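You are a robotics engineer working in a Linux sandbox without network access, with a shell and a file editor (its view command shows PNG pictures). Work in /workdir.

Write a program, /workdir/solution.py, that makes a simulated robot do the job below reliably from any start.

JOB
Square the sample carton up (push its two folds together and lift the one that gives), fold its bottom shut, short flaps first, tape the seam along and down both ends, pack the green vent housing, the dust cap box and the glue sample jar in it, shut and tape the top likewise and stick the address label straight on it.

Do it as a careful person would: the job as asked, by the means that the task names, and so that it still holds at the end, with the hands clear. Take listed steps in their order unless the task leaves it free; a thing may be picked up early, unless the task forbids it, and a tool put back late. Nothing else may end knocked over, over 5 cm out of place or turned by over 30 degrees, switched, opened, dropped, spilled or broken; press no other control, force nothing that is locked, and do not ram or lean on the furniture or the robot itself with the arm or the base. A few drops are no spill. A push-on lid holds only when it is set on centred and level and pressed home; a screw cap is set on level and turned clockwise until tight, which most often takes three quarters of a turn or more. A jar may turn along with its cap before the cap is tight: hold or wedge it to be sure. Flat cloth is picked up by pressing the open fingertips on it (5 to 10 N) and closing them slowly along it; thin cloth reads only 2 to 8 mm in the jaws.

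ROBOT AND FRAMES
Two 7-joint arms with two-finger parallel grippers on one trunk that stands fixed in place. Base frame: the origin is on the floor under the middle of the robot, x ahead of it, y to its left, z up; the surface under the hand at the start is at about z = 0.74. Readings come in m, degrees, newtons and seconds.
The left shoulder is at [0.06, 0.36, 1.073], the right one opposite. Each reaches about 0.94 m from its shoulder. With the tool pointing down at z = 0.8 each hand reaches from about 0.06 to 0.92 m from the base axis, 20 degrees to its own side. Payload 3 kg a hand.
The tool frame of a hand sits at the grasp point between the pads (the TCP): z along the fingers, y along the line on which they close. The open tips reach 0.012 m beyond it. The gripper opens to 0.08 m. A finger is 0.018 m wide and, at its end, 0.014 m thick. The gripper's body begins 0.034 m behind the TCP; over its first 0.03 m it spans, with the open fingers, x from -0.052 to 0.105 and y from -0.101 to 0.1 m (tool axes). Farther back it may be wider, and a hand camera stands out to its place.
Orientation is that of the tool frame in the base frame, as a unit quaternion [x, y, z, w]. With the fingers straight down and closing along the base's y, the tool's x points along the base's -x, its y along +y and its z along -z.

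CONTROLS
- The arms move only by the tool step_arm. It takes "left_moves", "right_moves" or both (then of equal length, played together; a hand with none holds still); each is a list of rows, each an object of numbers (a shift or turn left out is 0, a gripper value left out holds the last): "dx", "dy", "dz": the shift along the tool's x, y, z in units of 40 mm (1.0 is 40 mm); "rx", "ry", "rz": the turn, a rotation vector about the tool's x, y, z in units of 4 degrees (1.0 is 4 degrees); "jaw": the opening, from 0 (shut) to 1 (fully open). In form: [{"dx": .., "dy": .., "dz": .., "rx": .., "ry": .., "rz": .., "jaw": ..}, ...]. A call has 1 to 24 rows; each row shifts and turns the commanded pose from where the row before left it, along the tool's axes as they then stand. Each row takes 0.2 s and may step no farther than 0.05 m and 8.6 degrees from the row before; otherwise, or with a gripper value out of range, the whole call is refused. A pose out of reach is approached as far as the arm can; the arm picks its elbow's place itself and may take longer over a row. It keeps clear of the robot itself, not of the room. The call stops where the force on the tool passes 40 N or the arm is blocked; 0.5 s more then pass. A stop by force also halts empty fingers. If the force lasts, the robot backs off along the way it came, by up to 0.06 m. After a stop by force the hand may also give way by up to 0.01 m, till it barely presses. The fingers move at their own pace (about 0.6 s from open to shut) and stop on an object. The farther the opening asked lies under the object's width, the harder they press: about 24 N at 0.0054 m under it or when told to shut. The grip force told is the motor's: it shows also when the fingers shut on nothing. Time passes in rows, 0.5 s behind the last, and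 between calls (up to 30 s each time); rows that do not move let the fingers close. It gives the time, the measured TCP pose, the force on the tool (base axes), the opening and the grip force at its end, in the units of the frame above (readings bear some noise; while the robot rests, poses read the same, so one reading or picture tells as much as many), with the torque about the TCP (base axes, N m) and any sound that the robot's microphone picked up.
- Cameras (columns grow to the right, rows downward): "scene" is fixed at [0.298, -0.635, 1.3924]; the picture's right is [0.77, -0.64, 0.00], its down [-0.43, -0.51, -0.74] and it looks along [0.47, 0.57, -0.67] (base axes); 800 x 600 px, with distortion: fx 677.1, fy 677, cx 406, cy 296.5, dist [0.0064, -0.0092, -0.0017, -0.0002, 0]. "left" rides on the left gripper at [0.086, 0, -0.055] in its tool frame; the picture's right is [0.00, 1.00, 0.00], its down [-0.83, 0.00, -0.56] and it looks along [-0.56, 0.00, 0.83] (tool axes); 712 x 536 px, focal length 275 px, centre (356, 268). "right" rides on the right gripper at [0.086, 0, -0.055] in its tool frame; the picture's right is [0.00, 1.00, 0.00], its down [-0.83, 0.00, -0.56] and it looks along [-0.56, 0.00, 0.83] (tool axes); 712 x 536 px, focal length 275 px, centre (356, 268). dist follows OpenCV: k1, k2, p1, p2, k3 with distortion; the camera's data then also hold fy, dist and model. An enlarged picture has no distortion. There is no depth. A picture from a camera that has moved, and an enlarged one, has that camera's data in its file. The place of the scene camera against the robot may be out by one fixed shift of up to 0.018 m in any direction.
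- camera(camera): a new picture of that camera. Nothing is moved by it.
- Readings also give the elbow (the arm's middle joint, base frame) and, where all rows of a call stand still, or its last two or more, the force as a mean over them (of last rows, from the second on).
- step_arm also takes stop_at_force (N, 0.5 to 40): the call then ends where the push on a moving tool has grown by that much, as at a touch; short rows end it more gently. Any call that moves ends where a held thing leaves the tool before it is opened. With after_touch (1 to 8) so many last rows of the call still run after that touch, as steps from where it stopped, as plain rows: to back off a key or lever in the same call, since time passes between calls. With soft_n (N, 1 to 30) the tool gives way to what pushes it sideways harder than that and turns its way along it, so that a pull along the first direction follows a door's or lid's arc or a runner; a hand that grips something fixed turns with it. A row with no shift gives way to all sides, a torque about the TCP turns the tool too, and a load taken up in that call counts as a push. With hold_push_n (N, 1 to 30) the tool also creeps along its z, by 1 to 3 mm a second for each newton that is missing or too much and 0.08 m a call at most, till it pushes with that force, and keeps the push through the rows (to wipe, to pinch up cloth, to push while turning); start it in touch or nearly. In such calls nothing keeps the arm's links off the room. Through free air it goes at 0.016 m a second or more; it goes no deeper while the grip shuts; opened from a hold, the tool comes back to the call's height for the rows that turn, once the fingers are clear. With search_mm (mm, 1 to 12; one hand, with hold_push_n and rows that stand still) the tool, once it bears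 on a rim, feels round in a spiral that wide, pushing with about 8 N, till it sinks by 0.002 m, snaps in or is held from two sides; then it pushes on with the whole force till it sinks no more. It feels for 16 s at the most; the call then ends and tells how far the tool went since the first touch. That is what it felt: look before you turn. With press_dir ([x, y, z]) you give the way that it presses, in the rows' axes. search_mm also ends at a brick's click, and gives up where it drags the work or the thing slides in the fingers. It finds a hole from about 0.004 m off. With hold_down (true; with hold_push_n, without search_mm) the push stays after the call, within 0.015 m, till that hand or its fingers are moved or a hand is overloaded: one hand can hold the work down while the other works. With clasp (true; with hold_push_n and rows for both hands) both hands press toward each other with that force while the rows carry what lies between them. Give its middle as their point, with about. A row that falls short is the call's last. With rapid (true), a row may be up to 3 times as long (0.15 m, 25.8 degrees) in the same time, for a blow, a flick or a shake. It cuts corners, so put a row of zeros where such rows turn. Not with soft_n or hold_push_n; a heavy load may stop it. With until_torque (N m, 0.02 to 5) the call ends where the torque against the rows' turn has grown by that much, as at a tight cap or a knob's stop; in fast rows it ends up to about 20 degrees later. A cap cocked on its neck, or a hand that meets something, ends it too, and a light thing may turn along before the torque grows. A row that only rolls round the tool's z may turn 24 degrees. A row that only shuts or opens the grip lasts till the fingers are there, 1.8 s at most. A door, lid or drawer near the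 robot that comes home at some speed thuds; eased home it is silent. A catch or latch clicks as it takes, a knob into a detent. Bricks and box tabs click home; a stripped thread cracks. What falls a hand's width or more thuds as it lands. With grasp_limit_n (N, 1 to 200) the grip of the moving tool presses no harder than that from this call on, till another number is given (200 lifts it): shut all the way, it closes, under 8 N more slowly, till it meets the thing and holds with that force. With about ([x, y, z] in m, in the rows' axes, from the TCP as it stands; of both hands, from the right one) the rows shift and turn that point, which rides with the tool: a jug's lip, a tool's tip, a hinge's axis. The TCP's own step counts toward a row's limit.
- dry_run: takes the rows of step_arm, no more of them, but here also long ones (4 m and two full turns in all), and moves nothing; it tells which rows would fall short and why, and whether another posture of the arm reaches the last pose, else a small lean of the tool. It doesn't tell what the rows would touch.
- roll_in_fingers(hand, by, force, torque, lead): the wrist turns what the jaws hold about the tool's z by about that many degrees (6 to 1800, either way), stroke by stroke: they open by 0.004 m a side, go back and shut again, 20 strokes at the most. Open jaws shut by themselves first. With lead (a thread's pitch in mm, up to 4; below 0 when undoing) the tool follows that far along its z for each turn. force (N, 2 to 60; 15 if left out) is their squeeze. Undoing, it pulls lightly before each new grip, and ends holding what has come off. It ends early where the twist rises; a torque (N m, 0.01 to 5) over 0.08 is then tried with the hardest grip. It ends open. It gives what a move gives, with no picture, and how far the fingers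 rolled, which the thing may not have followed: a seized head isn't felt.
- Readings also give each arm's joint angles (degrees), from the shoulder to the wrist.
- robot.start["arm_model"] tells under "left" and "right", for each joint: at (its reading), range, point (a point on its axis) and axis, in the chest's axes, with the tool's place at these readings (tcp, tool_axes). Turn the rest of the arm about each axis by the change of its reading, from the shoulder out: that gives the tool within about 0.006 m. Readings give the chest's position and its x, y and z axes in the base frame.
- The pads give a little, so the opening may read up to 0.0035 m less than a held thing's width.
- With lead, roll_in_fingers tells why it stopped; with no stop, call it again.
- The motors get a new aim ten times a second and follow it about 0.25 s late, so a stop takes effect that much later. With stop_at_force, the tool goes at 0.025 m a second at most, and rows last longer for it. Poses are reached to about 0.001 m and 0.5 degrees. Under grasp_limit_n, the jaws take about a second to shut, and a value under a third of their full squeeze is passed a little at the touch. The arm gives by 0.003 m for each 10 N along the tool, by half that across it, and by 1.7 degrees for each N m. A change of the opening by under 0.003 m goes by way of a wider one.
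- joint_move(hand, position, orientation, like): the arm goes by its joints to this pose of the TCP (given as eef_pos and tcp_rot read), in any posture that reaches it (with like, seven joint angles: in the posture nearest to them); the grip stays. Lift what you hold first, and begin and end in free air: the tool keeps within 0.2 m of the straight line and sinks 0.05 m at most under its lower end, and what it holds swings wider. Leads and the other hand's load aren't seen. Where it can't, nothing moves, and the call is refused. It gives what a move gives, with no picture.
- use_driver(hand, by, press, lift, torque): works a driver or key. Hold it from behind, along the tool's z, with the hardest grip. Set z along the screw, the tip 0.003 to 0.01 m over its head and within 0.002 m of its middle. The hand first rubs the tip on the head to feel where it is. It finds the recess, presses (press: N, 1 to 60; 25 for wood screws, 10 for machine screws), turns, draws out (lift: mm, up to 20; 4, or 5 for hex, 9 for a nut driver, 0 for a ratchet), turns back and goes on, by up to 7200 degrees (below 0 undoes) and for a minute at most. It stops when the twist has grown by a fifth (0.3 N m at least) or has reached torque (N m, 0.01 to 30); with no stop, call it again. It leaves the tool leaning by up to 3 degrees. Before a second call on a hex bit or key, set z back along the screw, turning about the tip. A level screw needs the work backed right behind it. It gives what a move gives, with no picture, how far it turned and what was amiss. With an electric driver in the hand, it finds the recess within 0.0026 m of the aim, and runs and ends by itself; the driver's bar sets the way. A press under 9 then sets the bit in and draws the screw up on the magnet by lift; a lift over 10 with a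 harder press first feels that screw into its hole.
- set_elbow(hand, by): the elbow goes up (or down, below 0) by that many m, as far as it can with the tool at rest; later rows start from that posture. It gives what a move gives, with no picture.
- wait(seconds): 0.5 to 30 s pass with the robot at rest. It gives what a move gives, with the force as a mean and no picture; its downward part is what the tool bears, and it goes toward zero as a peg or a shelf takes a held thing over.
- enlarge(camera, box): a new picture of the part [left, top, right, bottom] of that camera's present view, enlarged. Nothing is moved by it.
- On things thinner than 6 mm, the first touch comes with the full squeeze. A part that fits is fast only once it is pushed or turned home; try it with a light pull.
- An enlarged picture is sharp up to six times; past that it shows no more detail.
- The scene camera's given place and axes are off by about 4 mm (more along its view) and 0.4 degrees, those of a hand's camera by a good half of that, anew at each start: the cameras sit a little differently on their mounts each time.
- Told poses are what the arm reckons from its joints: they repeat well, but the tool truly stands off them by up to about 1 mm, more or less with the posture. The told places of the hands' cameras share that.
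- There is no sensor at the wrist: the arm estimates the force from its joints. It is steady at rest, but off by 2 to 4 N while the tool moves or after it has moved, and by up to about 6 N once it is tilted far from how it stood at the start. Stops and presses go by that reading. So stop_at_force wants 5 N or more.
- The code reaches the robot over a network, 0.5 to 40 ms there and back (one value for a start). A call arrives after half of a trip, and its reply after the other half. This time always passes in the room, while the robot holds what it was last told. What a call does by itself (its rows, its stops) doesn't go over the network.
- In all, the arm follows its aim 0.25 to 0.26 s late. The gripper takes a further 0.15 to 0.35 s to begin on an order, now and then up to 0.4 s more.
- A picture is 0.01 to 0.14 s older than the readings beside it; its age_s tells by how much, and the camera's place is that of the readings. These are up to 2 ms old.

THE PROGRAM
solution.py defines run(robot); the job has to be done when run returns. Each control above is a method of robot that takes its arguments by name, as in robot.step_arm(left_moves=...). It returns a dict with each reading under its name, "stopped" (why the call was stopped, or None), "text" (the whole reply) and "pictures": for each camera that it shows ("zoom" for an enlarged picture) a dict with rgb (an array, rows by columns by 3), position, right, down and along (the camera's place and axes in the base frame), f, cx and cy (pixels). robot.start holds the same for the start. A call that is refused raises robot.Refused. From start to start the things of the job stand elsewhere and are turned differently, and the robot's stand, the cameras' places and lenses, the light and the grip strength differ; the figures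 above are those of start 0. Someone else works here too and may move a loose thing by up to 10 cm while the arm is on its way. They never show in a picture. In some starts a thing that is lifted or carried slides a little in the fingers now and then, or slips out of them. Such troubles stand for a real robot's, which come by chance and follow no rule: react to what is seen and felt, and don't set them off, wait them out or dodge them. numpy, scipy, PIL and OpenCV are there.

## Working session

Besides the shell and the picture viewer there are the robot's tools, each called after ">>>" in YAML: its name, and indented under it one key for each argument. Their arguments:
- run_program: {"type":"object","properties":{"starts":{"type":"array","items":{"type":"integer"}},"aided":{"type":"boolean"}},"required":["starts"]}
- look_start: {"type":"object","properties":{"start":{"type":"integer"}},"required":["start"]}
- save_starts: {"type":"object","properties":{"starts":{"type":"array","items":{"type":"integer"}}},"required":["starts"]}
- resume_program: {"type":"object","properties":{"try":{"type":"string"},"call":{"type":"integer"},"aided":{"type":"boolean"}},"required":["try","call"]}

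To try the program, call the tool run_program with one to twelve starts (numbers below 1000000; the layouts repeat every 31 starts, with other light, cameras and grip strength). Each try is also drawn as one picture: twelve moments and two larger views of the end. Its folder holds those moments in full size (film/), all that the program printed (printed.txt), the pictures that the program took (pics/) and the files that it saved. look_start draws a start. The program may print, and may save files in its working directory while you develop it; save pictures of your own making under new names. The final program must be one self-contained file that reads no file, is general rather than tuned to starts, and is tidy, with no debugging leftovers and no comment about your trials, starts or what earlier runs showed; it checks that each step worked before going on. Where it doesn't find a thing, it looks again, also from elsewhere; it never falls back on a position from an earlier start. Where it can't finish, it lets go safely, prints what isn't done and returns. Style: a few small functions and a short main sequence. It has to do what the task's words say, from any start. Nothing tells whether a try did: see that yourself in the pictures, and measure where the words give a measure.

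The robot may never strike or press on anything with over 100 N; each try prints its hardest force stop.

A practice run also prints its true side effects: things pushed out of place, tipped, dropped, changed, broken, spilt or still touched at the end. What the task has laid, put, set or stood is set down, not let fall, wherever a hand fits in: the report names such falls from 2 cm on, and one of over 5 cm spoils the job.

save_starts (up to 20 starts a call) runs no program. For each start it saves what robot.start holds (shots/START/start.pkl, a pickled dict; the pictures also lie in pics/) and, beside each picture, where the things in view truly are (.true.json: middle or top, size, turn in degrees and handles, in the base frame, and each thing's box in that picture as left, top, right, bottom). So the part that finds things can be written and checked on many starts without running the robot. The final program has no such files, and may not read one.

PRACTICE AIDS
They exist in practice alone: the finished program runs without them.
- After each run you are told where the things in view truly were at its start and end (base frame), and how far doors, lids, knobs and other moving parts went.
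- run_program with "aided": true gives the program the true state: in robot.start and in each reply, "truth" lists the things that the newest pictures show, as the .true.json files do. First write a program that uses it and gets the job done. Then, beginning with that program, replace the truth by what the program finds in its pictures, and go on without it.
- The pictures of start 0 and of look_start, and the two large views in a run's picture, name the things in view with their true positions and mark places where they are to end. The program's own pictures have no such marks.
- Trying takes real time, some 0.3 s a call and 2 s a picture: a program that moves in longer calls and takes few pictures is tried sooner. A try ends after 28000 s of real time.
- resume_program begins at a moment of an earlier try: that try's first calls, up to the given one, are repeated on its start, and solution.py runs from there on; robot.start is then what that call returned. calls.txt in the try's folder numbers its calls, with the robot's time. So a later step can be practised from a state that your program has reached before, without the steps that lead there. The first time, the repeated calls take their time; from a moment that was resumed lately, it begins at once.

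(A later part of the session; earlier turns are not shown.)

View /workdir/v/m.jpg

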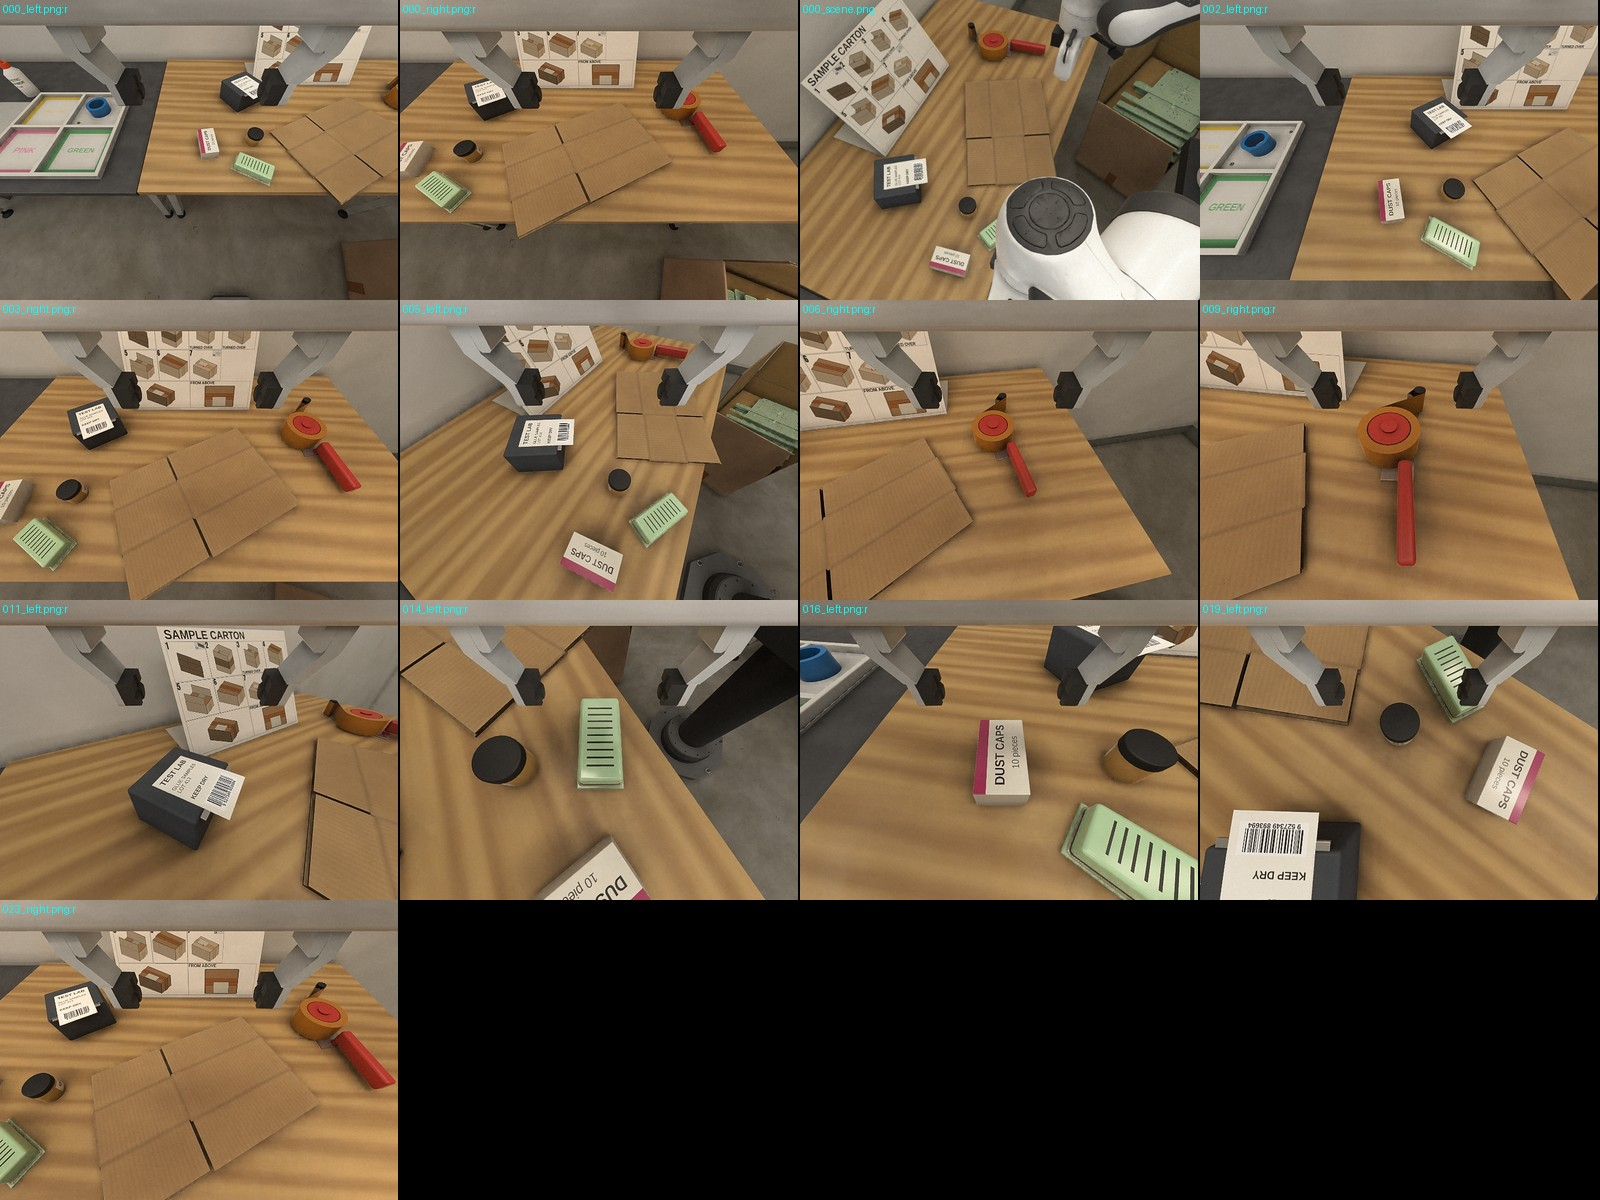

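```bash
cd /workdir && cat mk && cat src/a_base.py
```

```text
#!/bin/bash
# mk aid|see [extra dev files] ; env PRE = python appended
cd /workdir; m=$1; shift
if [ $m = aid ]; then cat src/a_base.py src/c_job.py dev/log.py dev/aid.py "$@"; else cat src/a_base.py src/b_see.py src/c_job.py dev/log.py "$@"; fi > solution.py
echo "$PRE" >> solution.py; python3 -m py_compile solution.py
"""Sets the sample carton up, packs it, tapes it and labels it.

Poses are 4x4 matrices in the base frame; lengths are in metres and angles in degrees.
A thing's pose lies on the table under its middle.
"""
from itertools import product

import cv2
import numpy as np
from scipy import ndimage
from scipy.spatial.transform import Rotation


# Geometry

def sin(angle):
    return np.sin(np.radians(angle))


def cos(angle):
    return np.cos(np.radians(angle))


def wrap(angle, period=360):
    return (angle + period / 2) % period - period / 2


def at(x=0.0, y=0.0, z=0.0):
    pose = np.eye(4)
    pose[:3, 3] = x, y, z
    return pose


def turn(vector):
    pose = np.eye(4)
    pose[:3, :3] = cv2.Rodrigues(np.radians(vector))[0]
    return pose


def rx(angle):
    return turn([angle, 0, 0])


def ry(angle):
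    return turn([0, angle, 0])


def rz(angle):
    return turn([0, 0, angle])


def relative(origin, pose):
    return np.linalg.inv(origin) @ pose


def transform(pose, points):
    return np.asarray(points) @ pose[:3, :3].T + pose[:3, 3]


def bearing(vector):
    return np.degrees(np.arctan2(vector[1], vector[0]))


def heading(pose):
    """The turn of a pose about the vertical, whatever its tilt."""
    return bearing([pose[0, 0] + pose[1, 1], pose[1, 0] - pose[0, 1]])


def difference(start, end):
    """The shift and the rotation vector from one pose to another, in the axes of the first."""
    step = relative(start, end)
    return step[:3, 3], Rotation.from_matrix(step[:3, :3]).as_rotvec(degrees=True)


def near(one, other, distance, angle):
    shift, spin = difference(one, other)
    return np.linalg.norm(shift) <= distance and np.linalg.norm(spin) <= angle


def blend(start, end, part):
    shift, spin = difference(start, end)
    return start @ at(*shift * part) @ turn(spin * part)


def sweep(first, last, step=5):
    return np.linspace(first, last, int(np.ceil(abs(last - first) / step)) + 1)


def lattice(low, high, step=0.012):
    return np.array(list(product(*(sweep(a, b, step) for a, b in zip(low, high)))))


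def clearance(points, boxes):
    """The least distance from the points to boxes given as (pose, size); below zero inside one."""
    least = 1.0
    for pose, size in boxes:
        beyond = abs(transform(np.linalg.inv(pose), points)) - np.multiply(size, (0.5, 0.5, 1))
        least = min(least, (np.linalg.norm(np.maximum(beyond, 0), axis=1) + np.minimum(beyond.max(1), 0)).min())
    return least


# The robot, the bench and the things of the job

TABLE = 0.74
DOWN = ry(180)
TIP = 0.012
OPEN = 0.08
CAMERA = (0.086, 0.0, -0.055)
ABOVE_ALL = TABLE + 0.30

HALF_LENGTH, HALF_WIDTH, WALL, FLAP = 0.12, 0.08, 0.10, 0.08
RIM_INVERTED, RIM_UPRIGHT = 0.178, 0.099
LONG_CREASE, LID = 0.004, 0.006
WORK = at(0.645, -0.16, TABLE) @ rz(70)

HOUSING, BOX, JAR = "vent housing", "dust cap box", "glue jar"
FLAT, GUN, LABEL = "flat carton", "tape gun", "label"
GOODS = {HOUSING: (0.11, 0.054, 0.03), BOX: (0.09, 0.05, 0.036), JAR: (0.047, 0.047, 0.045)}
GRIP_HEIGHT = {HOUSING: 0.021, BOX: 0.025, JAR: 0.042}
GUN_GRIP = at(-0.076, -0.025, 0.029) @ DOWN
FEEDER_HEIGHT = 0.075


class Failed(Exception):
    """A step did not have the result that it should have."""


def require(condition, complaint):
    if not condition:
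        raise Failed(complaint)


# Moving

class Hand:
    """One arm; side is 1 for the left and -1 for the right."""

    def __init__(self, arms, name, side):
        self.arms, self.name, self.side = arms, name, side
        self.shoulder = np.array([0.06, 0.36 * side, 1.073])
        self.aim = self.pose()

    def read(self, what):
        return self.arms.reply[f"{self.name}_{what}"]

    def pose(self):
        return at(*self.read("eef_pos")) @ turn(Rotation.from_quat(self.read("tcp_rot")).as_rotvec(degrees=True))

    def lag(self):
        """How far something holds the hand off its aim."""
        return self.pose()[:3, 3] - self.aim[:3, 3]

    def winding(self, pose):
        """How far the wrist is turned from the middle of its range at this pose."""
        return wrap(heading(pose @ DOWN) - bearing(pose[:3, 3] - self.shoulder) + 45 * self.side)

    def reach_to_spare(self, pose):
        x, y, z = transform(np.linalg.inv(pose), self.shoulder)
        stretch = np.hypot(np.hypot(x, y) - 0.088, z + 0.207)
        return min(0.712 - stretch, (150 - abs(self.winding(pose))) / 1000)

    def route(self, goal, height):
        """Up, across and down, with the wrist turning the way that its range allows."""
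        start, end = (at(z=max(0, height - pose[2, 3])) @ pose for pose in (self.aim, goal))
        first, last = self.winding(start), self.winding(end)
        middle = blend(start, end, 0.5)
        if abs(last - first) > 120:
            middle = at(*middle[:3, 3]) @ rz(heading(start @ DOWN) + (last - first) / 2) @ DOWN
        return [start, middle, end, goal]

    def move(self, *poses, **options):
        return self.arms.play({self: poses}, **options)

    def travel(self, goal, height=ABOVE_ALL, **options):
        return self.move(*self.route(goal, height), **options)

    def grip(self, width):
        self.move(self.aim, jaw=width)
        return self.read("opening")

    def park(self):
        self.travel(at(0.55, 0.47 * self.side - 0.09, 1.08) @ rz(-45 * self.side) @ DOWN)

    def rows(self, poses, jaw):
        rows = []
        for pose in poses:
            shift, spin = difference(self.aim, pose)
            row = dict(zip(("dx", "dy", "dz", "rx", "ry", "rz"), np.r_[shift / 0.04, spin / 4].round(6).tolist()))
            rows.append(row if jaw is None else {**row, "jaw": min(1.0, float(jaw) / OPEN)})
            self.aim = pose
        return rows

    def look(self):
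        return View(self.arms.robot.camera(camera=self.name)["pictures"][self.name], self)


class Arms:
    """Both arms, with the robot's latest reply and the sounds that it has heard."""

    def __init__(self, robot):
        self.robot, self.reply, self.heard = robot, robot.start, ""
        self.hands = self.left, self.right = Hand(self, "left", 1), Hand(self, "right", -1)

    def play(self, paths, jaw=None, step=0.045, hold=0, **options):
        """Takes the hands through their poses together; tells whether a touch ended the move."""
        current, track = [hand.aim for hand in paths], []
        for goals in zip(*paths.values()):
            gaps = [difference(a, b) for a, b in zip(current, goals)]
            count = int(max(max(np.linalg.norm(s) / step, np.linalg.norm(r) / 8) for s, r in gaps) + 0.999)
            track += [[blend(a, b, (i + 1) / count) for a, b in zip(current, goals)] for i in range(count)]
            current = goals
        track += [current] * max(hold, not track)
        for i in range(0, len(track), 24):
            moves = {f"{hand.name}_moves": hand.rows(poses, jaw) for hand, poses in zip(paths, zip(*track[i:i + 24]))}
            self.reply = self.robot.step_arm(**moves, **options)
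            text, stopped = self.reply["text"], self.reply["stopped"]
            self.heard += "".join(line for line in text.splitlines() if line.startswith("heard"))
            if stopped or "out of reach" in text:
                for hand in paths:
                    hand.aim = hand.pose()
                require(stopped and "as was asked" in stopped, stopped or "a pose is out of reach")
                return True
        return False

    def both(self, pose_of, *stations, **options):
        """Moves both hands through pose_of(side, *station) for each station."""
        return self.play({hand: [pose_of(hand.side, *s) for s in stations] for hand in self.hands}, **options)

    def travel(self, pose_of, station, height=ABOVE_ALL, **options):
        self.play({hand: hand.route(pose_of(hand.side, *station), height) for hand in self.hands}, **options)

    def wait(self, seconds):
        self.reply = self.robot.wait(seconds=seconds)


def abreast(side, tilt, edge=0.009):
    """Both fingertips side by side along x, one of their edges at the origin; the hand leans toward side * y."""
    return rx(-side * tilt) @ rz(-side * 90) @ DOWN @ at(edge, 0, -TIP)


def viewpoint(target, towards, distance, slant=20):
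    """The hand pose whose camera sees the target from a distance, slant degrees off the vertical."""
    return at(*target) @ rz(towards) @ ry(-slant) @ at(z=distance) @ ry(20) @ DOWN @ at(*np.negative(CAMERA))
```

```bash
cd /workdir && cat src/c_job.py
```

```text
# Handling the goods

HAND_OUTLINE = np.vstack([
    lattice((-0.009, 0.04, TIP), (0.009, 0.054, TIP)), lattice((-0.009, -0.054, TIP), (0.009, -0.04, TIP)),
    lattice((-0.01, 0.064, -0.025), (0.01, 0.064, -0.025)), lattice((-0.01, -0.064, -0.025), (0.01, -0.064, -0.025)),
    lattice((-0.021, -0.102, -0.06), (0.021, 0.102, -0.034), 0.026),
    lattice((-0.052, -0.015, -0.078), (-0.052, 0.015, -0.042), 0.018),
    lattice((0.072, -0.017, -0.043), (0.107, 0.017, -0.043), 0.018)])
PACK_TILT = 28
BENCH_FRONT, BENCH_LEFT = 0.545, 0.325


def obstacles(bench, without=()):
    boxes = [(bench[name], size) for name, size in GOODS.items() if name in bench and name not in without]
    return boxes + [(bench[LABEL] @ at(0.026), (0.118, 0.12, FEEDER_HEIGHT)),
                    (bench[LABEL], (0.114, 0.076, FEEDER_HEIGHT)),
                    (bench[GUN], (0.108, 0.108, 0.055)), (bench[GUN] @ at(-0.036, -0.03), (0.31, 0.06, 0.048))]


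def grasp(name, spin, tilt):
    return at(z=GRIP_HEIGHT[name]) @ rz(spin) @ ry(tilt) @ DOWN


def margin(hand, pose, boxes):
    """The lesser of the room and the reach that the open hand has to spare at a pose."""
    spare = min(hand.reach_to_spare(pose), 0.02)
    return spare if spare < 0 else min(spare, clearance(transform(pose, HAND_OUTLINE), boxes))


def best_grasp(hands, bench, name, tilts):
    """The margin, the hand and the pose (relative to the good) of the best grasp."""
    boxes, options = obstacles(bench, [name]), []
    for hand, spin, tilt in product(hands, range(0, 360, 15 if name == JAR else 180), tilts):
        hold = grasp(name, spin, tilt)
        room = margin(hand, bench[name] @ hold, boxes)
        effort = abs(tilt) / 4000 + abs(hand.winding(bench[name] @ hold)) / 50000 - 0.006 * hand.side
        options.append((room - effort, room, hand, hold))
    return max(options, key=lambda option: option[0])[1:]


def footprint(pose, name):
    length, width, _ = GOODS[name]
    return transform(pose, lattice((-length / 2, -width / 2, 0), (length / 2, width / 2, 0), 0.028))


def free_spot(arms, bench, name, hand, hold, border):
    """A place with room round it, left of the border if the hand reaches so far, from which the good can be packed."""
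    boxes, options = obstacles(bench, [name]), []
    for x, y, spin in product(sweep(0.59, 0.75, 0.02), sweep(0.0, 0.28, 0.02), range(0, 360, 45)):
        spot = at(x, y, TABLE) @ rz(spin)
        outline = footprint(spot, name)
        room = min(clearance(outline, boxes) / 2, outline[:, 0].min() - BENCH_FRONT, BENCH_LEFT - outline[:, 1].max())
        if room > 0:
            packing = max(margin(arms.left, spot @ grasp(name, way, PACK_TILT), boxes) for way in (0, 180))
            room = min(room, margin(hand, spot @ hold, boxes), max(packing, 0.006), 0.016)
            room = min(room, np.interp(outline[:, 1].min() - border, [-0.2, 0.004, 0.02], [0, 0.004, 0.016]))
            effort = np.linalg.norm(spot[:2, 3] - (0.62, 0.24)) / 100 + abs(hand.winding(spot @ hold)) / 1e5
            options.append((room - effort, spot))
    return max(options, key=lambda option: option[0])[1]


def pick_up(arms, bench, name, hands, tilts):
    """Takes hold of a good, looking again just before; gives the hand and its pose relative to the good."""
    for _ in range(6):
        room, hand, hold = best_grasp(hands, bench, name, tilts)
        require(room > 0, f"no room to grasp the {name}")
        arms.hands[hand is arms.left].park()
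        planned = bench[name]
        hand.travel(at(z=0.085) @ planned @ hold, jaw=OPEN)
        find(arms, bench, name, hand)
        if near(planned, bench[name], 0.012, 6):
            hand.move(at(z=0.05) @ bench[name] @ hold, bench[name] @ hold, step=0.015, hold=1)
            if abs(hand.grip(0) - GOODS[name][1]) < 0.008:
                return hand, hold
            hand.grip(OPEN)
    raise Failed(f"could not grasp the {name}")


def require_held(hand, name):
    require(hand.read("opening") > 0.012, f"the {name} has slipped out of the fingers")


def set_aside(arms, bench, name, border):
    hand, hold = pick_up(arms, bench, name, arms.hands, (0, -12, -24, 15, 30))
    spot = free_spot(arms, bench, name, hand, hold, border)
    hand.travel(at(z=0.015) @ spot @ hold, TABLE + GRIP_HEIGHT[name] + 0.095, step=0.025)
    require_held(hand, name)
    hand.move(spot @ hold, step=0.004, stop_at_force=8)
    hand.grip(OPEN)
    hand.move(at(z=0.085) @ hand.aim)
    bench[name] = spot
    find(arms, bench, name, hand)


def clear_work_area(arms, bench):
    """Moves the goods that lie where the carton and the hands will be."""
    for _ in range(8):
        border = max(0.06, squaring_place(bench)[1, 3] + 0.26)
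        in_the_way = [name for name in GOODS if footprint(bench[name], name)[:, 1].min() < border]
        if not in_the_way:
            return
        name = max(in_the_way, key=lambda n: min(best_grasp(arms.hands, bench, n, (0, -12))[0], 0.01) + bench[n][1, 3] / 100)
        attempt(set_aside, arms, bench, name, border)
    raise Failed("the goods are still in the way")


def inside(carton, y, z, lean):
    """A grasp point in the open carton: the camera clears one wall and the hand leans toward the middle."""
    return carton @ at(-0.018, y, z) @ rx(lean) @ ry(PACK_TILT) @ DOWN


def pack_one(arms, bench, name):
    y, z, lean = {HOUSING: (0.025, 0.031, 15), BOX: (-0.024, 0.035, -15), JAR: (0.019, 0.060, 8)}[name]
    if best_grasp([arms.left], bench, name, [PACK_TILT])[0] < 0.006:
        set_aside(arms, bench, name, 0.08)
    hand, _ = pick_up(arms, bench, name, [arms.left], [PACK_TILT])
    hand.travel(inside(WORK, 0, 0.235, 0), TABLE + 0.235, step=0.03)
    require_held(hand, name)
    hand.move(inside(WORK, y, 0.17, lean), inside(WORK, y, z + 0.02, lean), step=0.02)
    hand.move(inside(WORK, y, z, lean), step=0.004, stop_at_force=8)
    hand.move(hand.aim, jaw=GOODS[name][1] + 0.012, hold=4)
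    hand.move(inside(WORK, y, 0.08, lean), step=0.015)
    if name == HOUSING:
        hand.move(inside(WORK, -0.022, 0.08, -12), jaw=0, hold=3)
        hand.move(inside(WORK, -0.022, 0.03, -12), step=0.015)
        hand.move(inside(WORK, 0.002, 0.03, 0), step=0.005)
        for width in sweep(0.016, OPEN, 0.016):
            hand.grip(width)
    hand.move(inside(WORK, 0, 0.11, 0), inside(WORK, 0, 0.235, 0), step=0.025)
    del bench[name]
    check_packed(arms, bench, hand)


def pack(arms, bench):
    flare(arms)
    for name in GOODS:
        attempt(pack_one, arms, bench, name)
    bring_to_work(arms, WORK, RIM_UPRIGHT)


# Squaring the carton up; the flat carton's pose lies under its lowest wall, with +y toward that wall's fold

def squaring_place(bench):
    """Where the flat carton and the hands at its folds keep clear of the feeder and the gun."""
    area = np.vstack([lattice((-0.13, -0.28, 0), (0.13, 0.12, 0), 0.02), lattice((-0.1, -0.32, 0), (0.1, 0.2, 0), 0.02)])
    boxes = obstacles(bench, GOODS)
    places = [at(WORK[0, 3], y, TABLE) for y in sweep(-0.25, -0.1, 0.005)]
    return max(places, key=lambda place: min(clearance(transform(place, area), boxes), 0.03) - abs(place[1, 3] + 0.22) / 20)


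def drag_into_place(arms, bench):
    hand, place = arms.right, squaring_place(bench)

    def over(flat, z):
        return flat @ at(0, -0.11, z + TIP) @ DOWN

    for _ in range(4):
        hand.travel(viewpoint(transform(bench[FLAT], (0, -0.08, 0)), 0, 0.33), jaw=OPEN)
        flat = find(arms, bench, FLAT, hand)
        if near(flat, place, 0.01, 2.5):
            return
        hand.travel(over(flat, 0.022), TABLE + 0.15)
        hand.move(over(flat, 0.007), step=0.004, hold=1)
        hand.move(*(over(blend(flat, place, part), 0.007) for part in sweep(0, 1, 0.06)), step=0.01, hold=1)
        bench[FLAT] = place
    raise Failed("the flat carton does not slide into place")


def at_fold(side, flat, angle, push, lift=0.0):
    """The fingertips against a fold when the end walls stand at an angle; push is how far they aim into it."""
    if side > 0:
        tilt = np.interp(angle, [20, 65], [0, 34])
        return flat @ at(0, HALF_LENGTH + 0.003 * sin(angle) - push, 0.021 * sin(tilt) - 0.0005 + lift) @ abreast(1, tilt)
    y = -HALF_LENGTH - 2 * HALF_WIDTH * cos(angle) - 0.003 * sin(angle) + push
    z = 2 * HALF_WIDTH * sin(angle) - np.interp(angle, [0, 4, 25], [-0.001, 0.003, 0.008]) + lift
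    return flat @ at(0, y, z) @ abreast(-1, 0)


def break_open(arms, flat):
    """Pushes the two folds together and lifts the one that gives."""
    def arc(first, last, force):
        return [(flat, a, force * np.interp(a, [5, 12, 25, 50, 90], [0.013, 0.009, 0.005, 0.003, 0.002]))
                for a in sweep(first, last, 2 if last < 30 else 4)]

    arms.travel(at_fold, (flat, 0, -0.014, 0.02), TABLE + 0.15, jaw=0.05)
    for force in (1.0, 1.15, 1.3):
        arms.both(at_fold, (flat, 0, -0.014), (flat, 0, 0.003), (flat, 4, 0.003), step=0.005)
        arms.both(at_fold, (flat, 4, 0.013 * force), step=0.003, hold=3)
        arms.both(at_fold, *arc(6, 28, force), hold=1)
        if arms.left.lag()[1] - arms.right.lag()[1] < 0.011 * force + 0.003:
            arms.both(at_fold, *arc(32, 84, 1), hold=10)
            arms.both(at_fold, *arc(80, 32, 1))
            arms.right.move(at_fold(-1, flat, 24, -0.02), at_fold(-1, flat, 24, -0.02, 0.1), step=0.015)
            return
        arms.both(at_fold, *arc(28, 0, 0))
    raise Failed("the folds do not give")


def overbend(arms, flat):
    """Takes the end walls well past upright, so that they spring back to about square."""
    def corner(angle, inset, rise):
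        return flat @ at(0, inset - HALF_LENGTH - 2 * HALF_WIDTH * cos(angle), rise + 2 * HALF_WIDTH * sin(angle))

    def hook(side, angle, push):
        if side > 0:
            return at_fold(side, flat, angle, push)
        tilt = np.interp(angle, [60, 86], [14, 8])
        return corner(angle, push + 0.001 - 0.003 * sin(angle), -0.004) @ rx(tilt) @ DOWN @ at(0, OPEN / 2, -TIP)

    def on_top(angle, rise):
        return corner(angle, 0.078, rise) @ rx(4) @ DOWN @ at(0, -OPEN / 2, -TIP)

    arms.right.travel(hook(-1, 18, -0.014), TABLE + 0.17, jaw=OPEN)
    arms.both(hook, *((a, np.interp(a, [18, 30, 90], [0, 0.003, 0.002])) for a in sweep(18, 86, 4)))
    arms.right.move(on_top(86, 0.001), step=0.003, hold=2)
    require(arms.right.lag()[2] > 0.002, "the walls have not come up")
    arms.left.move(at(0, 0.02, 0.04) @ arms.left.aim, flat @ at(0, 0.16, 0.15) @ abreast(1, 20), flat @ at(0, 0.32, 0.2) @ abreast(1, 20))
    arms.right.move(*(on_top(a, 0.001) for a in sweep(88, 128, 3)))
    arms.wait(8)
    arms.right.move(*(on_top(a, np.interp(a, [68, 100], [0.014, 0.004])) for a in sweep(124, 68, 4)))


def upend(arms, flat):
    """Clasps the lying tube by its end walls, which squares it, and stands it up with its bottom flaps on top."""
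    tube = flat @ at(0, -0.019)

    def clasp(side, z, half, roll=-45):
        return tube @ at(z=z) @ ry(roll) @ at(0, side * half) @ abreast(side, 48)

    arms.travel(clasp, (0.17, 0.16), TABLE + 0.22, jaw=0.04)
    arms.both(clasp, (0.081, 0.145), step=0.02)
    arms.both(clasp, (0.081, 0.118), step=0.005, hold=1)
    require(arms.left.lag()[1] - arms.right.lag()[1] > 0.005, "the carton is not between the hands")
    arms.both(clasp, *((0.166, 0.118, roll) for roll in sweep(-45, 45)), step=0.02)
    arms.both(clasp, (0.132, 0.118, 45), (0.132, 0.15, 45), step=0.008)
    arms.both(clasp, (0.22, 0.18, 30))
    return tube


def square_up(arms, bench):
    arms.left.park()
    drag_into_place(arms, bench)
    break_open(arms, bench[FLAT])
    overbend(arms, bench[FLAT])
    bring_to_work(arms, upend(arms, bench[FLAT]), RIM_INVERTED)


# Folding; the standing carton's +y runs along the seam toward the left hand, and rim is its short creases' height

def bring_to_work(arms, guess, rim):
    """Carries the open carton to the work place by its two short flaps."""
    def pinch(side, carton, rise):
        return carton @ at(0, side * (HALF_LENGTH + 0.0015), rim + 0.062 + rise) @ DOWN

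    for _ in range(3):
        start = find_carton(arms, guess, rim)
        arms.travel(pinch, (start, 0.05), jaw=0.06)
        arms.both(pinch, (start, 0), step=0.02)
        arms.both(pinch, (start, 0), jaw=0)
        held = all(hand.read("opening") > 0.001 for hand in arms.hands)
        if held:
            arms.both(pinch, *((blend(start, WORK, part), 0.005) for part in sweep(0, 1, 0.06)), (WORK, 0), hold=2)
            held = all(hand.read("opening") > 0.001 for hand in arms.hands)
        guess = WORK if held else start
        arms.play({hand: [hand.aim] for hand in arms.hands}, jaw=0.04)
        arms.play({hand: [at(z=0.05) @ hand.aim] for hand in arms.hands})
        if held:
            return
    raise Failed("could not carry the carton by its flaps")


def on_flap(side, crease, half, angle, radius, tilt, pad=False):
    """The inner fingertip on a flap that is bent inward by an angle, the hand leaning outward."""
    y = half - radius * sin(angle) + 0.003 * cos(angle) * (not pad)
    z = radius * cos(angle) + 0.003 * sin(angle) * (not pad)
    finger = OPEN / 2 + np.interp(angle + tilt, [80, 110], [0.014, 0]) * (not pad)
    return crease @ at(0, side * y, z) @ rx(-side * tilt) @ DOWN @ at(0, side * finger, -TIP)


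def fold_short_flaps(arms, rim):
    """Bends them far into the carton and holds them there, so that they spring back to level."""
    def outside(side, y, z):
        return WORK @ at(0, side * y, rim + z) @ DOWN

    def push(side, angle):
        radius, tilt = np.interp(angle, [0, 70, 100], [0.045, 0.038, 0.028]), np.interp(angle, [10, 80, 120], [0, 10, 5])
        return on_flap(side, WORK @ at(z=rim), HALF_LENGTH, angle, radius, tilt)

    arms.travel(outside, (0.148, 0.112), TABLE + rim + 0.112, jaw=0, hold=2)
    arms.both(outside, (0.148, 0.072), (0.178, 0.057))
    arms.both(outside, (0.178, 0.057), jaw=OPEN)
    arms.both(push, *zip(sweep(0, 158, 6)))
    arms.wait(9)
    arms.both(push, *zip(sweep(150, 60, 10)))
    arms.both(outside, (0.148, 0.112))


def fold_long_flaps(arms, rim):
    def push(side, angle, rise=0.0):
        radius, tilt = np.interp(angle, [-72, -50, 0, 90], [0.08, 0.066, 0.05, 0.038]), np.interp(angle, [-55, 0, 60], [40, 10, 22])
        return on_flap(side, WORK @ at(z=rim + LONG_CREASE + rise) @ rz(-90), HALF_WIDTH, angle, radius, tilt)

    first = -72 if rim == RIM_UPRIGHT else -24
    arms.travel(push, (first, 0.07), TABLE + rim + 0.12, jaw=OPEN)
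    arms.both(push, *zip(sweep(first, 88, 6)), step=0.025)
    arms.wait(5)
    arms.both(push, *zip(sweep(80, 20, 10)), (20, 0.06))


def fold_shut(arms, rim):
    fold_short_flaps(arms, rim)
    check_short_flaps(arms, rim)
    fold_long_flaps(arms, rim)


def flare(arms):
    """Bends the long top flaps outward to let a hand in."""
    def pull(side, angle, rise=0.0):
        crease = WORK @ at(z=RIM_UPRIGHT + LONG_CREASE + rise) @ rz(-90)
        return on_flap(side, crease, HALF_WIDTH, angle, 0.06, np.interp(angle, [-60, 0], [0, 12]), pad=True)

    arms.travel(pull, (12, 0.05), TABLE + 0.23, jaw=OPEN)
    arms.both(pull, *zip(sweep(12, -88, 6)), step=0.02)
    arms.wait(7)
    arms.both(pull, *zip(sweep(-80, -20, 10)), (-20, 0.06))


def turn_over(arms):
    """Clasps the carton by its long walls and rolls it end over end onto its taped bottom."""
    carton = find_carton(arms, WORK, RIM_INVERTED, shut=True)

    def clasp(side, z, half, tilt, roll=0):
        edge = 0.009 * np.clip((90 - tilt) / 10, -1, 1)
        return carton @ at(z=z) @ rz(-90) @ ry(roll) @ at(0, side * half, edge) @ abreast(side, tilt, edge)

    arms.travel(clasp, (0.26, 0.15, 20), jaw=0.06)
    arms.both(clasp, (0.19, 0.12, 70), (0.108, 0.1, 75))
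    arms.both(clasp, (0.108, 0.077, 75), step=0.005, hold=1)
    require((arms.left.lag() - arms.right.lag()) @ carton[:3, 0] > 0.004, "the carton is not between the hands")
    arms.both(clasp, *((0.2, 0.077, 90, roll) for roll in sweep(0, 180, 6)), (0.12, 0.077, 118, 180), (0.09, 0.077, 118, 180), step=0.02)
    arms.both(clasp, (0.075, 0.077, 118, 180), step=0.005, hold=1)
    arms.both(clasp, (0.08, 0.1, 118, 180), step=0.008)
    arms.both(clasp, (0.24, 0.11, 110, 180), *((0.24, 0.12, 90, roll) for roll in sweep(180, 0, 45)), (0.26, 0.14, 20))
    bring_to_work(arms, carton, RIM_UPRIGHT)


# Taping

def roller(lid, y, z, lean=0, x=0.0):
    """The hand pose that puts the gun's roller at a place, the gun leaning forward along the seam."""
    return lid @ at(x, y, z) @ rx(-lean) @ at(0, -0.0325, 0.1805) @ ry(90) @ rz(180)


def take_gun(arms, bench):
    hand = arms.right
    for _ in range(4):
        planned = bench[GUN]
        hand.travel(planned @ at(z=0.16) @ GUN_GRIP, jaw=OPEN)
        if near(planned, find(arms, bench, GUN, hand), 0.015, 8):
            hand.move(at(z=0.05) @ bench[GUN] @ GUN_GRIP, bench[GUN] @ GUN_GRIP, jaw=0.055, step=0.02, hold=2)
            if abs(hand.grip(0) - 0.022) < 0.005:
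                hand.move(at(z=0.1) @ hand.aim, step=0.02)
                return
            hand.grip(0.055)
    raise Failed("could not grasp the tape gun")


def put_gun_back(arms, bench):
    hand, home = arms.right, bench[GUN] @ GUN_GRIP
    hand.move(at(0.64, -0.52, 1.0) @ DOWN, at(z=0.07) @ home)
    hand.move(at(z=0.012) @ home, step=0.02)
    hand.move(at(z=-0.001) @ home, step=0.004, hold=2)
    hand.grip(0.055)
    hand.move(at(z=0.1) @ home)


def hold_down(hand, place, depth):
    """Presses both fingertips on the long flaps and makes sure that these lie shut."""
    pose = place @ abreast(1, 30, -0.008)
    hand.move(at(z=0.045) @ pose)
    hand.move(at(z=-depth) @ pose, step=0.007, hold=2)
    require(abs(hand.pose()[2, 3] - pose[2, 3]) < 0.006, "the long flaps do not lie shut")


def run_tape(arms, lid):
    """Rolls the tape up the far end, along the seam and down the near end, and cuts it there."""
    gun, end, wall, top, drop = arms.right, 0.123, 0.131, 0.01, -0.054
    arms.heard = ""
    gun.move(at(0.66, -0.52, 1.0) @ DOWN, roller(lid, -0.12, drop + 0.02, x=-0.17), roller(lid, -0.165, drop, x=-0.1))
    gun.move(roller(lid, -0.16, drop), roller(lid, -0.145, drop), step=0.02)
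    require_held(gun, GUN)
    gun.move(roller(lid, -wall + 0.001, drop), step=0.003, hold=4)
    gun.move(roller(lid, -wall, 0), *(roller(lid, -end - 0.008 * cos(a), top * sin(a)) for a in sweep(15, 90, 15)),
             roller(lid, -0.06, top), step=0.006)
    require("rip" in arms.heard, "the tape has not taken")
    arms.left.move(at(z=0.055) @ arms.left.aim, step=0.01)
    hold_down(arms.left, lid @ at(0.066, 0.04) @ rz(-90), 0.013)
    gun.move(*(roller(lid, y, top, np.interp(y, [0.04, end], [0, 40])) for y in sweep(-0.06, end, 0.008)))
    gun.move(*(roller(lid, end + 0.001 + 0.0125 * sin(a), 0.001 + 0.0105 * cos(a), 40 + a / 4.5) for a in sweep(15, 90, 15)),
             roller(lid, wall + 0.004, -0.006, 60), roller(lid, wall, -0.012, 60), roller(lid, wall, drop, 60), step=0.006, hold=2)
    arms.heard = ""
    for lean in (52, 45, 40, 36, 32, 28):
        gun.move(roller(lid, wall + max(0, 0.024 * cos(lean) - 0.0105 * sin(lean) - 0.0135), drop, lean), step=0.008, hold=2)
        if "snap" in arms.heard:
            break
    gun.move(roller(lid, 0.17, drop, lean), step=0.006)
    require("snap" in arms.heard, "the tape is not cut")


def tape_seam(arms, bench, rim):
    lid = WORK @ at(z=rim + LID)
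    arms.right.park()
    arms.left.travel(lid @ at(0, 0.065, 0.085) @ abreast(1, 30, -0.008), lid[2, 3] + 0.1, jaw=OPEN)
    hold_down(arms.left, lid @ at(0, 0.065), 0.015)
    take_gun(arms, bench)
    run_tape(arms, lid)
    arms.left.move(at(z=0.05) @ arms.left.aim, at(0, 0.12, 0.15) @ arms.left.aim, step=0.02)
    arms.right.move(roller(lid, 0.19, -0.03, 30), roller(lid, 0.19, 0.04, 10), roller(lid, 0.1, 0.04, x=-0.18))
    put_gun_back(arms, bench)
    check_tape(arms, rim)


# The label; its pose has +x from the free end toward the feeder

def by_tab(label, peeled, pitch, skew):
    """The pinch on the label's free end when that is bent up by pitch and a further length is peeled off."""
    return label @ at(peeled - 0.019) @ ry(pitch) @ at(-0.031 - peeled) @ rz(-skew) @ ry(-90) @ rz(-90) @ DOWN


def peel_label(arms, bench):
    hand = arms.left
    for _ in range(3):
        hand.travel(viewpoint(transform(bench[LABEL], (0, 0, FEEDER_HEIGHT)), -30, 0.22, 40), jaw=OPEN)
        label = find(arms, bench, LABEL, hand) @ at(z=FEEDER_HEIGHT)
        skew = np.clip(heading(label) + 20, 0, 35)
        grasp = by_tab(label, 0, 35, skew)
        around = at(*label[:3, :3] @ (-0.006, 0, -0.01)) @ grasp
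        hand.travel(at(*label[:3, :3] @ (-0.028, 0, 0.006)) @ around, TABLE + 0.24, jaw=0.04)
        hand.move(around, step=0.008)
        hand.move(grasp, jaw=0, step=0.003, hold=4)
        hand.move(by_tab(label, 0, 50, skew), by_tab(label, 0.12, 50, skew), step=0.006)
        if label_in_hand(hand, label):
            return skew
        hand.grip(OPEN)
    raise Failed("could not peel the label off")


def stick_label(arms, bench):
    carton = find_carton(arms, WORK, RIM_UPRIGHT, shut=True)
    label = carton @ at(0.038, 0, RIM_UPRIGHT + LID) @ rz(-90)
    left, right = arms.hands

    def dab(x, y, z):
        return label @ at(x, y, z + 0.007) @ rz(-50) @ ry(35) @ rz(-150) @ DOWN @ at(z=-TIP)

    right.park()
    skew = peel_label(arms, bench)
    left.travel(by_tab(label @ at(0.034, 0, 0.09), 0, 45, skew), TABLE + 0.26)
    left.move(by_tab(label @ at(0.034, 0, 0.065), 0, 45, skew), by_tab(label @ at(0.016, 0, 0.038), 0, 45, skew),
              by_tab(label @ at(z=0.002), 0, 60, skew), step=0.005)
    right.travel(at(0, -0.08, 0.04) @ dab(0.043, -0.014, 0.012), TABLE + 0.2, jaw=0)
    right.move(dab(0.043, -0.014, 0.012), step=0.02)
    right.move(dab(0.043, -0.014, -0.006), step=0.004, hold=3)
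    left.grip(0.02)
    free = at(*label[:3, :3] @ (-0.006, 0, 0.01)) @ left.aim
    left.move(free, at(*label[:3, :3] @ (-0.045, 0, 0)) @ free, step=0.003)
    left.move(at(*label[:3, :3] @ (-0.08, 0.1, 0.1)) @ free)
    left.park()
    for x, y in ((0, -0.018), (-0.038, -0.018), (-0.038, 0.018), (0, 0.018), (0.038, 0.018)):
        right.move(at(z=0.018) @ right.aim, dab(x, y, 0.012), dab(x, y, -0.006), step=0.006, hold=3)
    right.move(at(z=0.03) @ right.aim, step=0.01)
    check_label(arms, label)


# The job

def let_go(arms):
    arms.play({hand: [hand.aim] for hand in arms.hands}, jaw=OPEN)


def attempt(step, arms, *arguments):
    return step(arms, *arguments)


def run(robot):
    arms, bench = Arms(robot), {}
    steps = [("find the things", lambda: survey(arms, bench)),
             ("clear the work area", lambda: clear_work_area(arms, bench)),
             ("square the carton up", lambda: square_up(arms, bench)),
             ("fold the bottom", lambda: fold_shut(arms, RIM_INVERTED)),
             ("tape the bottom", lambda: tape_seam(arms, bench, RIM_INVERTED)),
             ("turn the carton over", lambda: turn_over(arms)),
             ("pack the goods", lambda: pack(arms, bench)),
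             ("fold the top", lambda: fold_shut(arms, RIM_UPRIGHT)),
             ("tape the top", lambda: tape_seam(arms, bench, RIM_UPRIGHT)),
             ("stick the label on", lambda: stick_label(arms, bench))]
    steps = choose(steps, arms, bench)
    try:
        while steps:
            begin(steps[0][0], arms, bench)
            steps[0][1]()
            steps.pop(0)
        for hand in arms.hands:
            hand.park()
    except (Failed, robot.Refused) as trouble:
        print(f"Stopped: {trouble}. Not done: {', '.join(name for name, _ in steps)}.")
        failed(arms)
```

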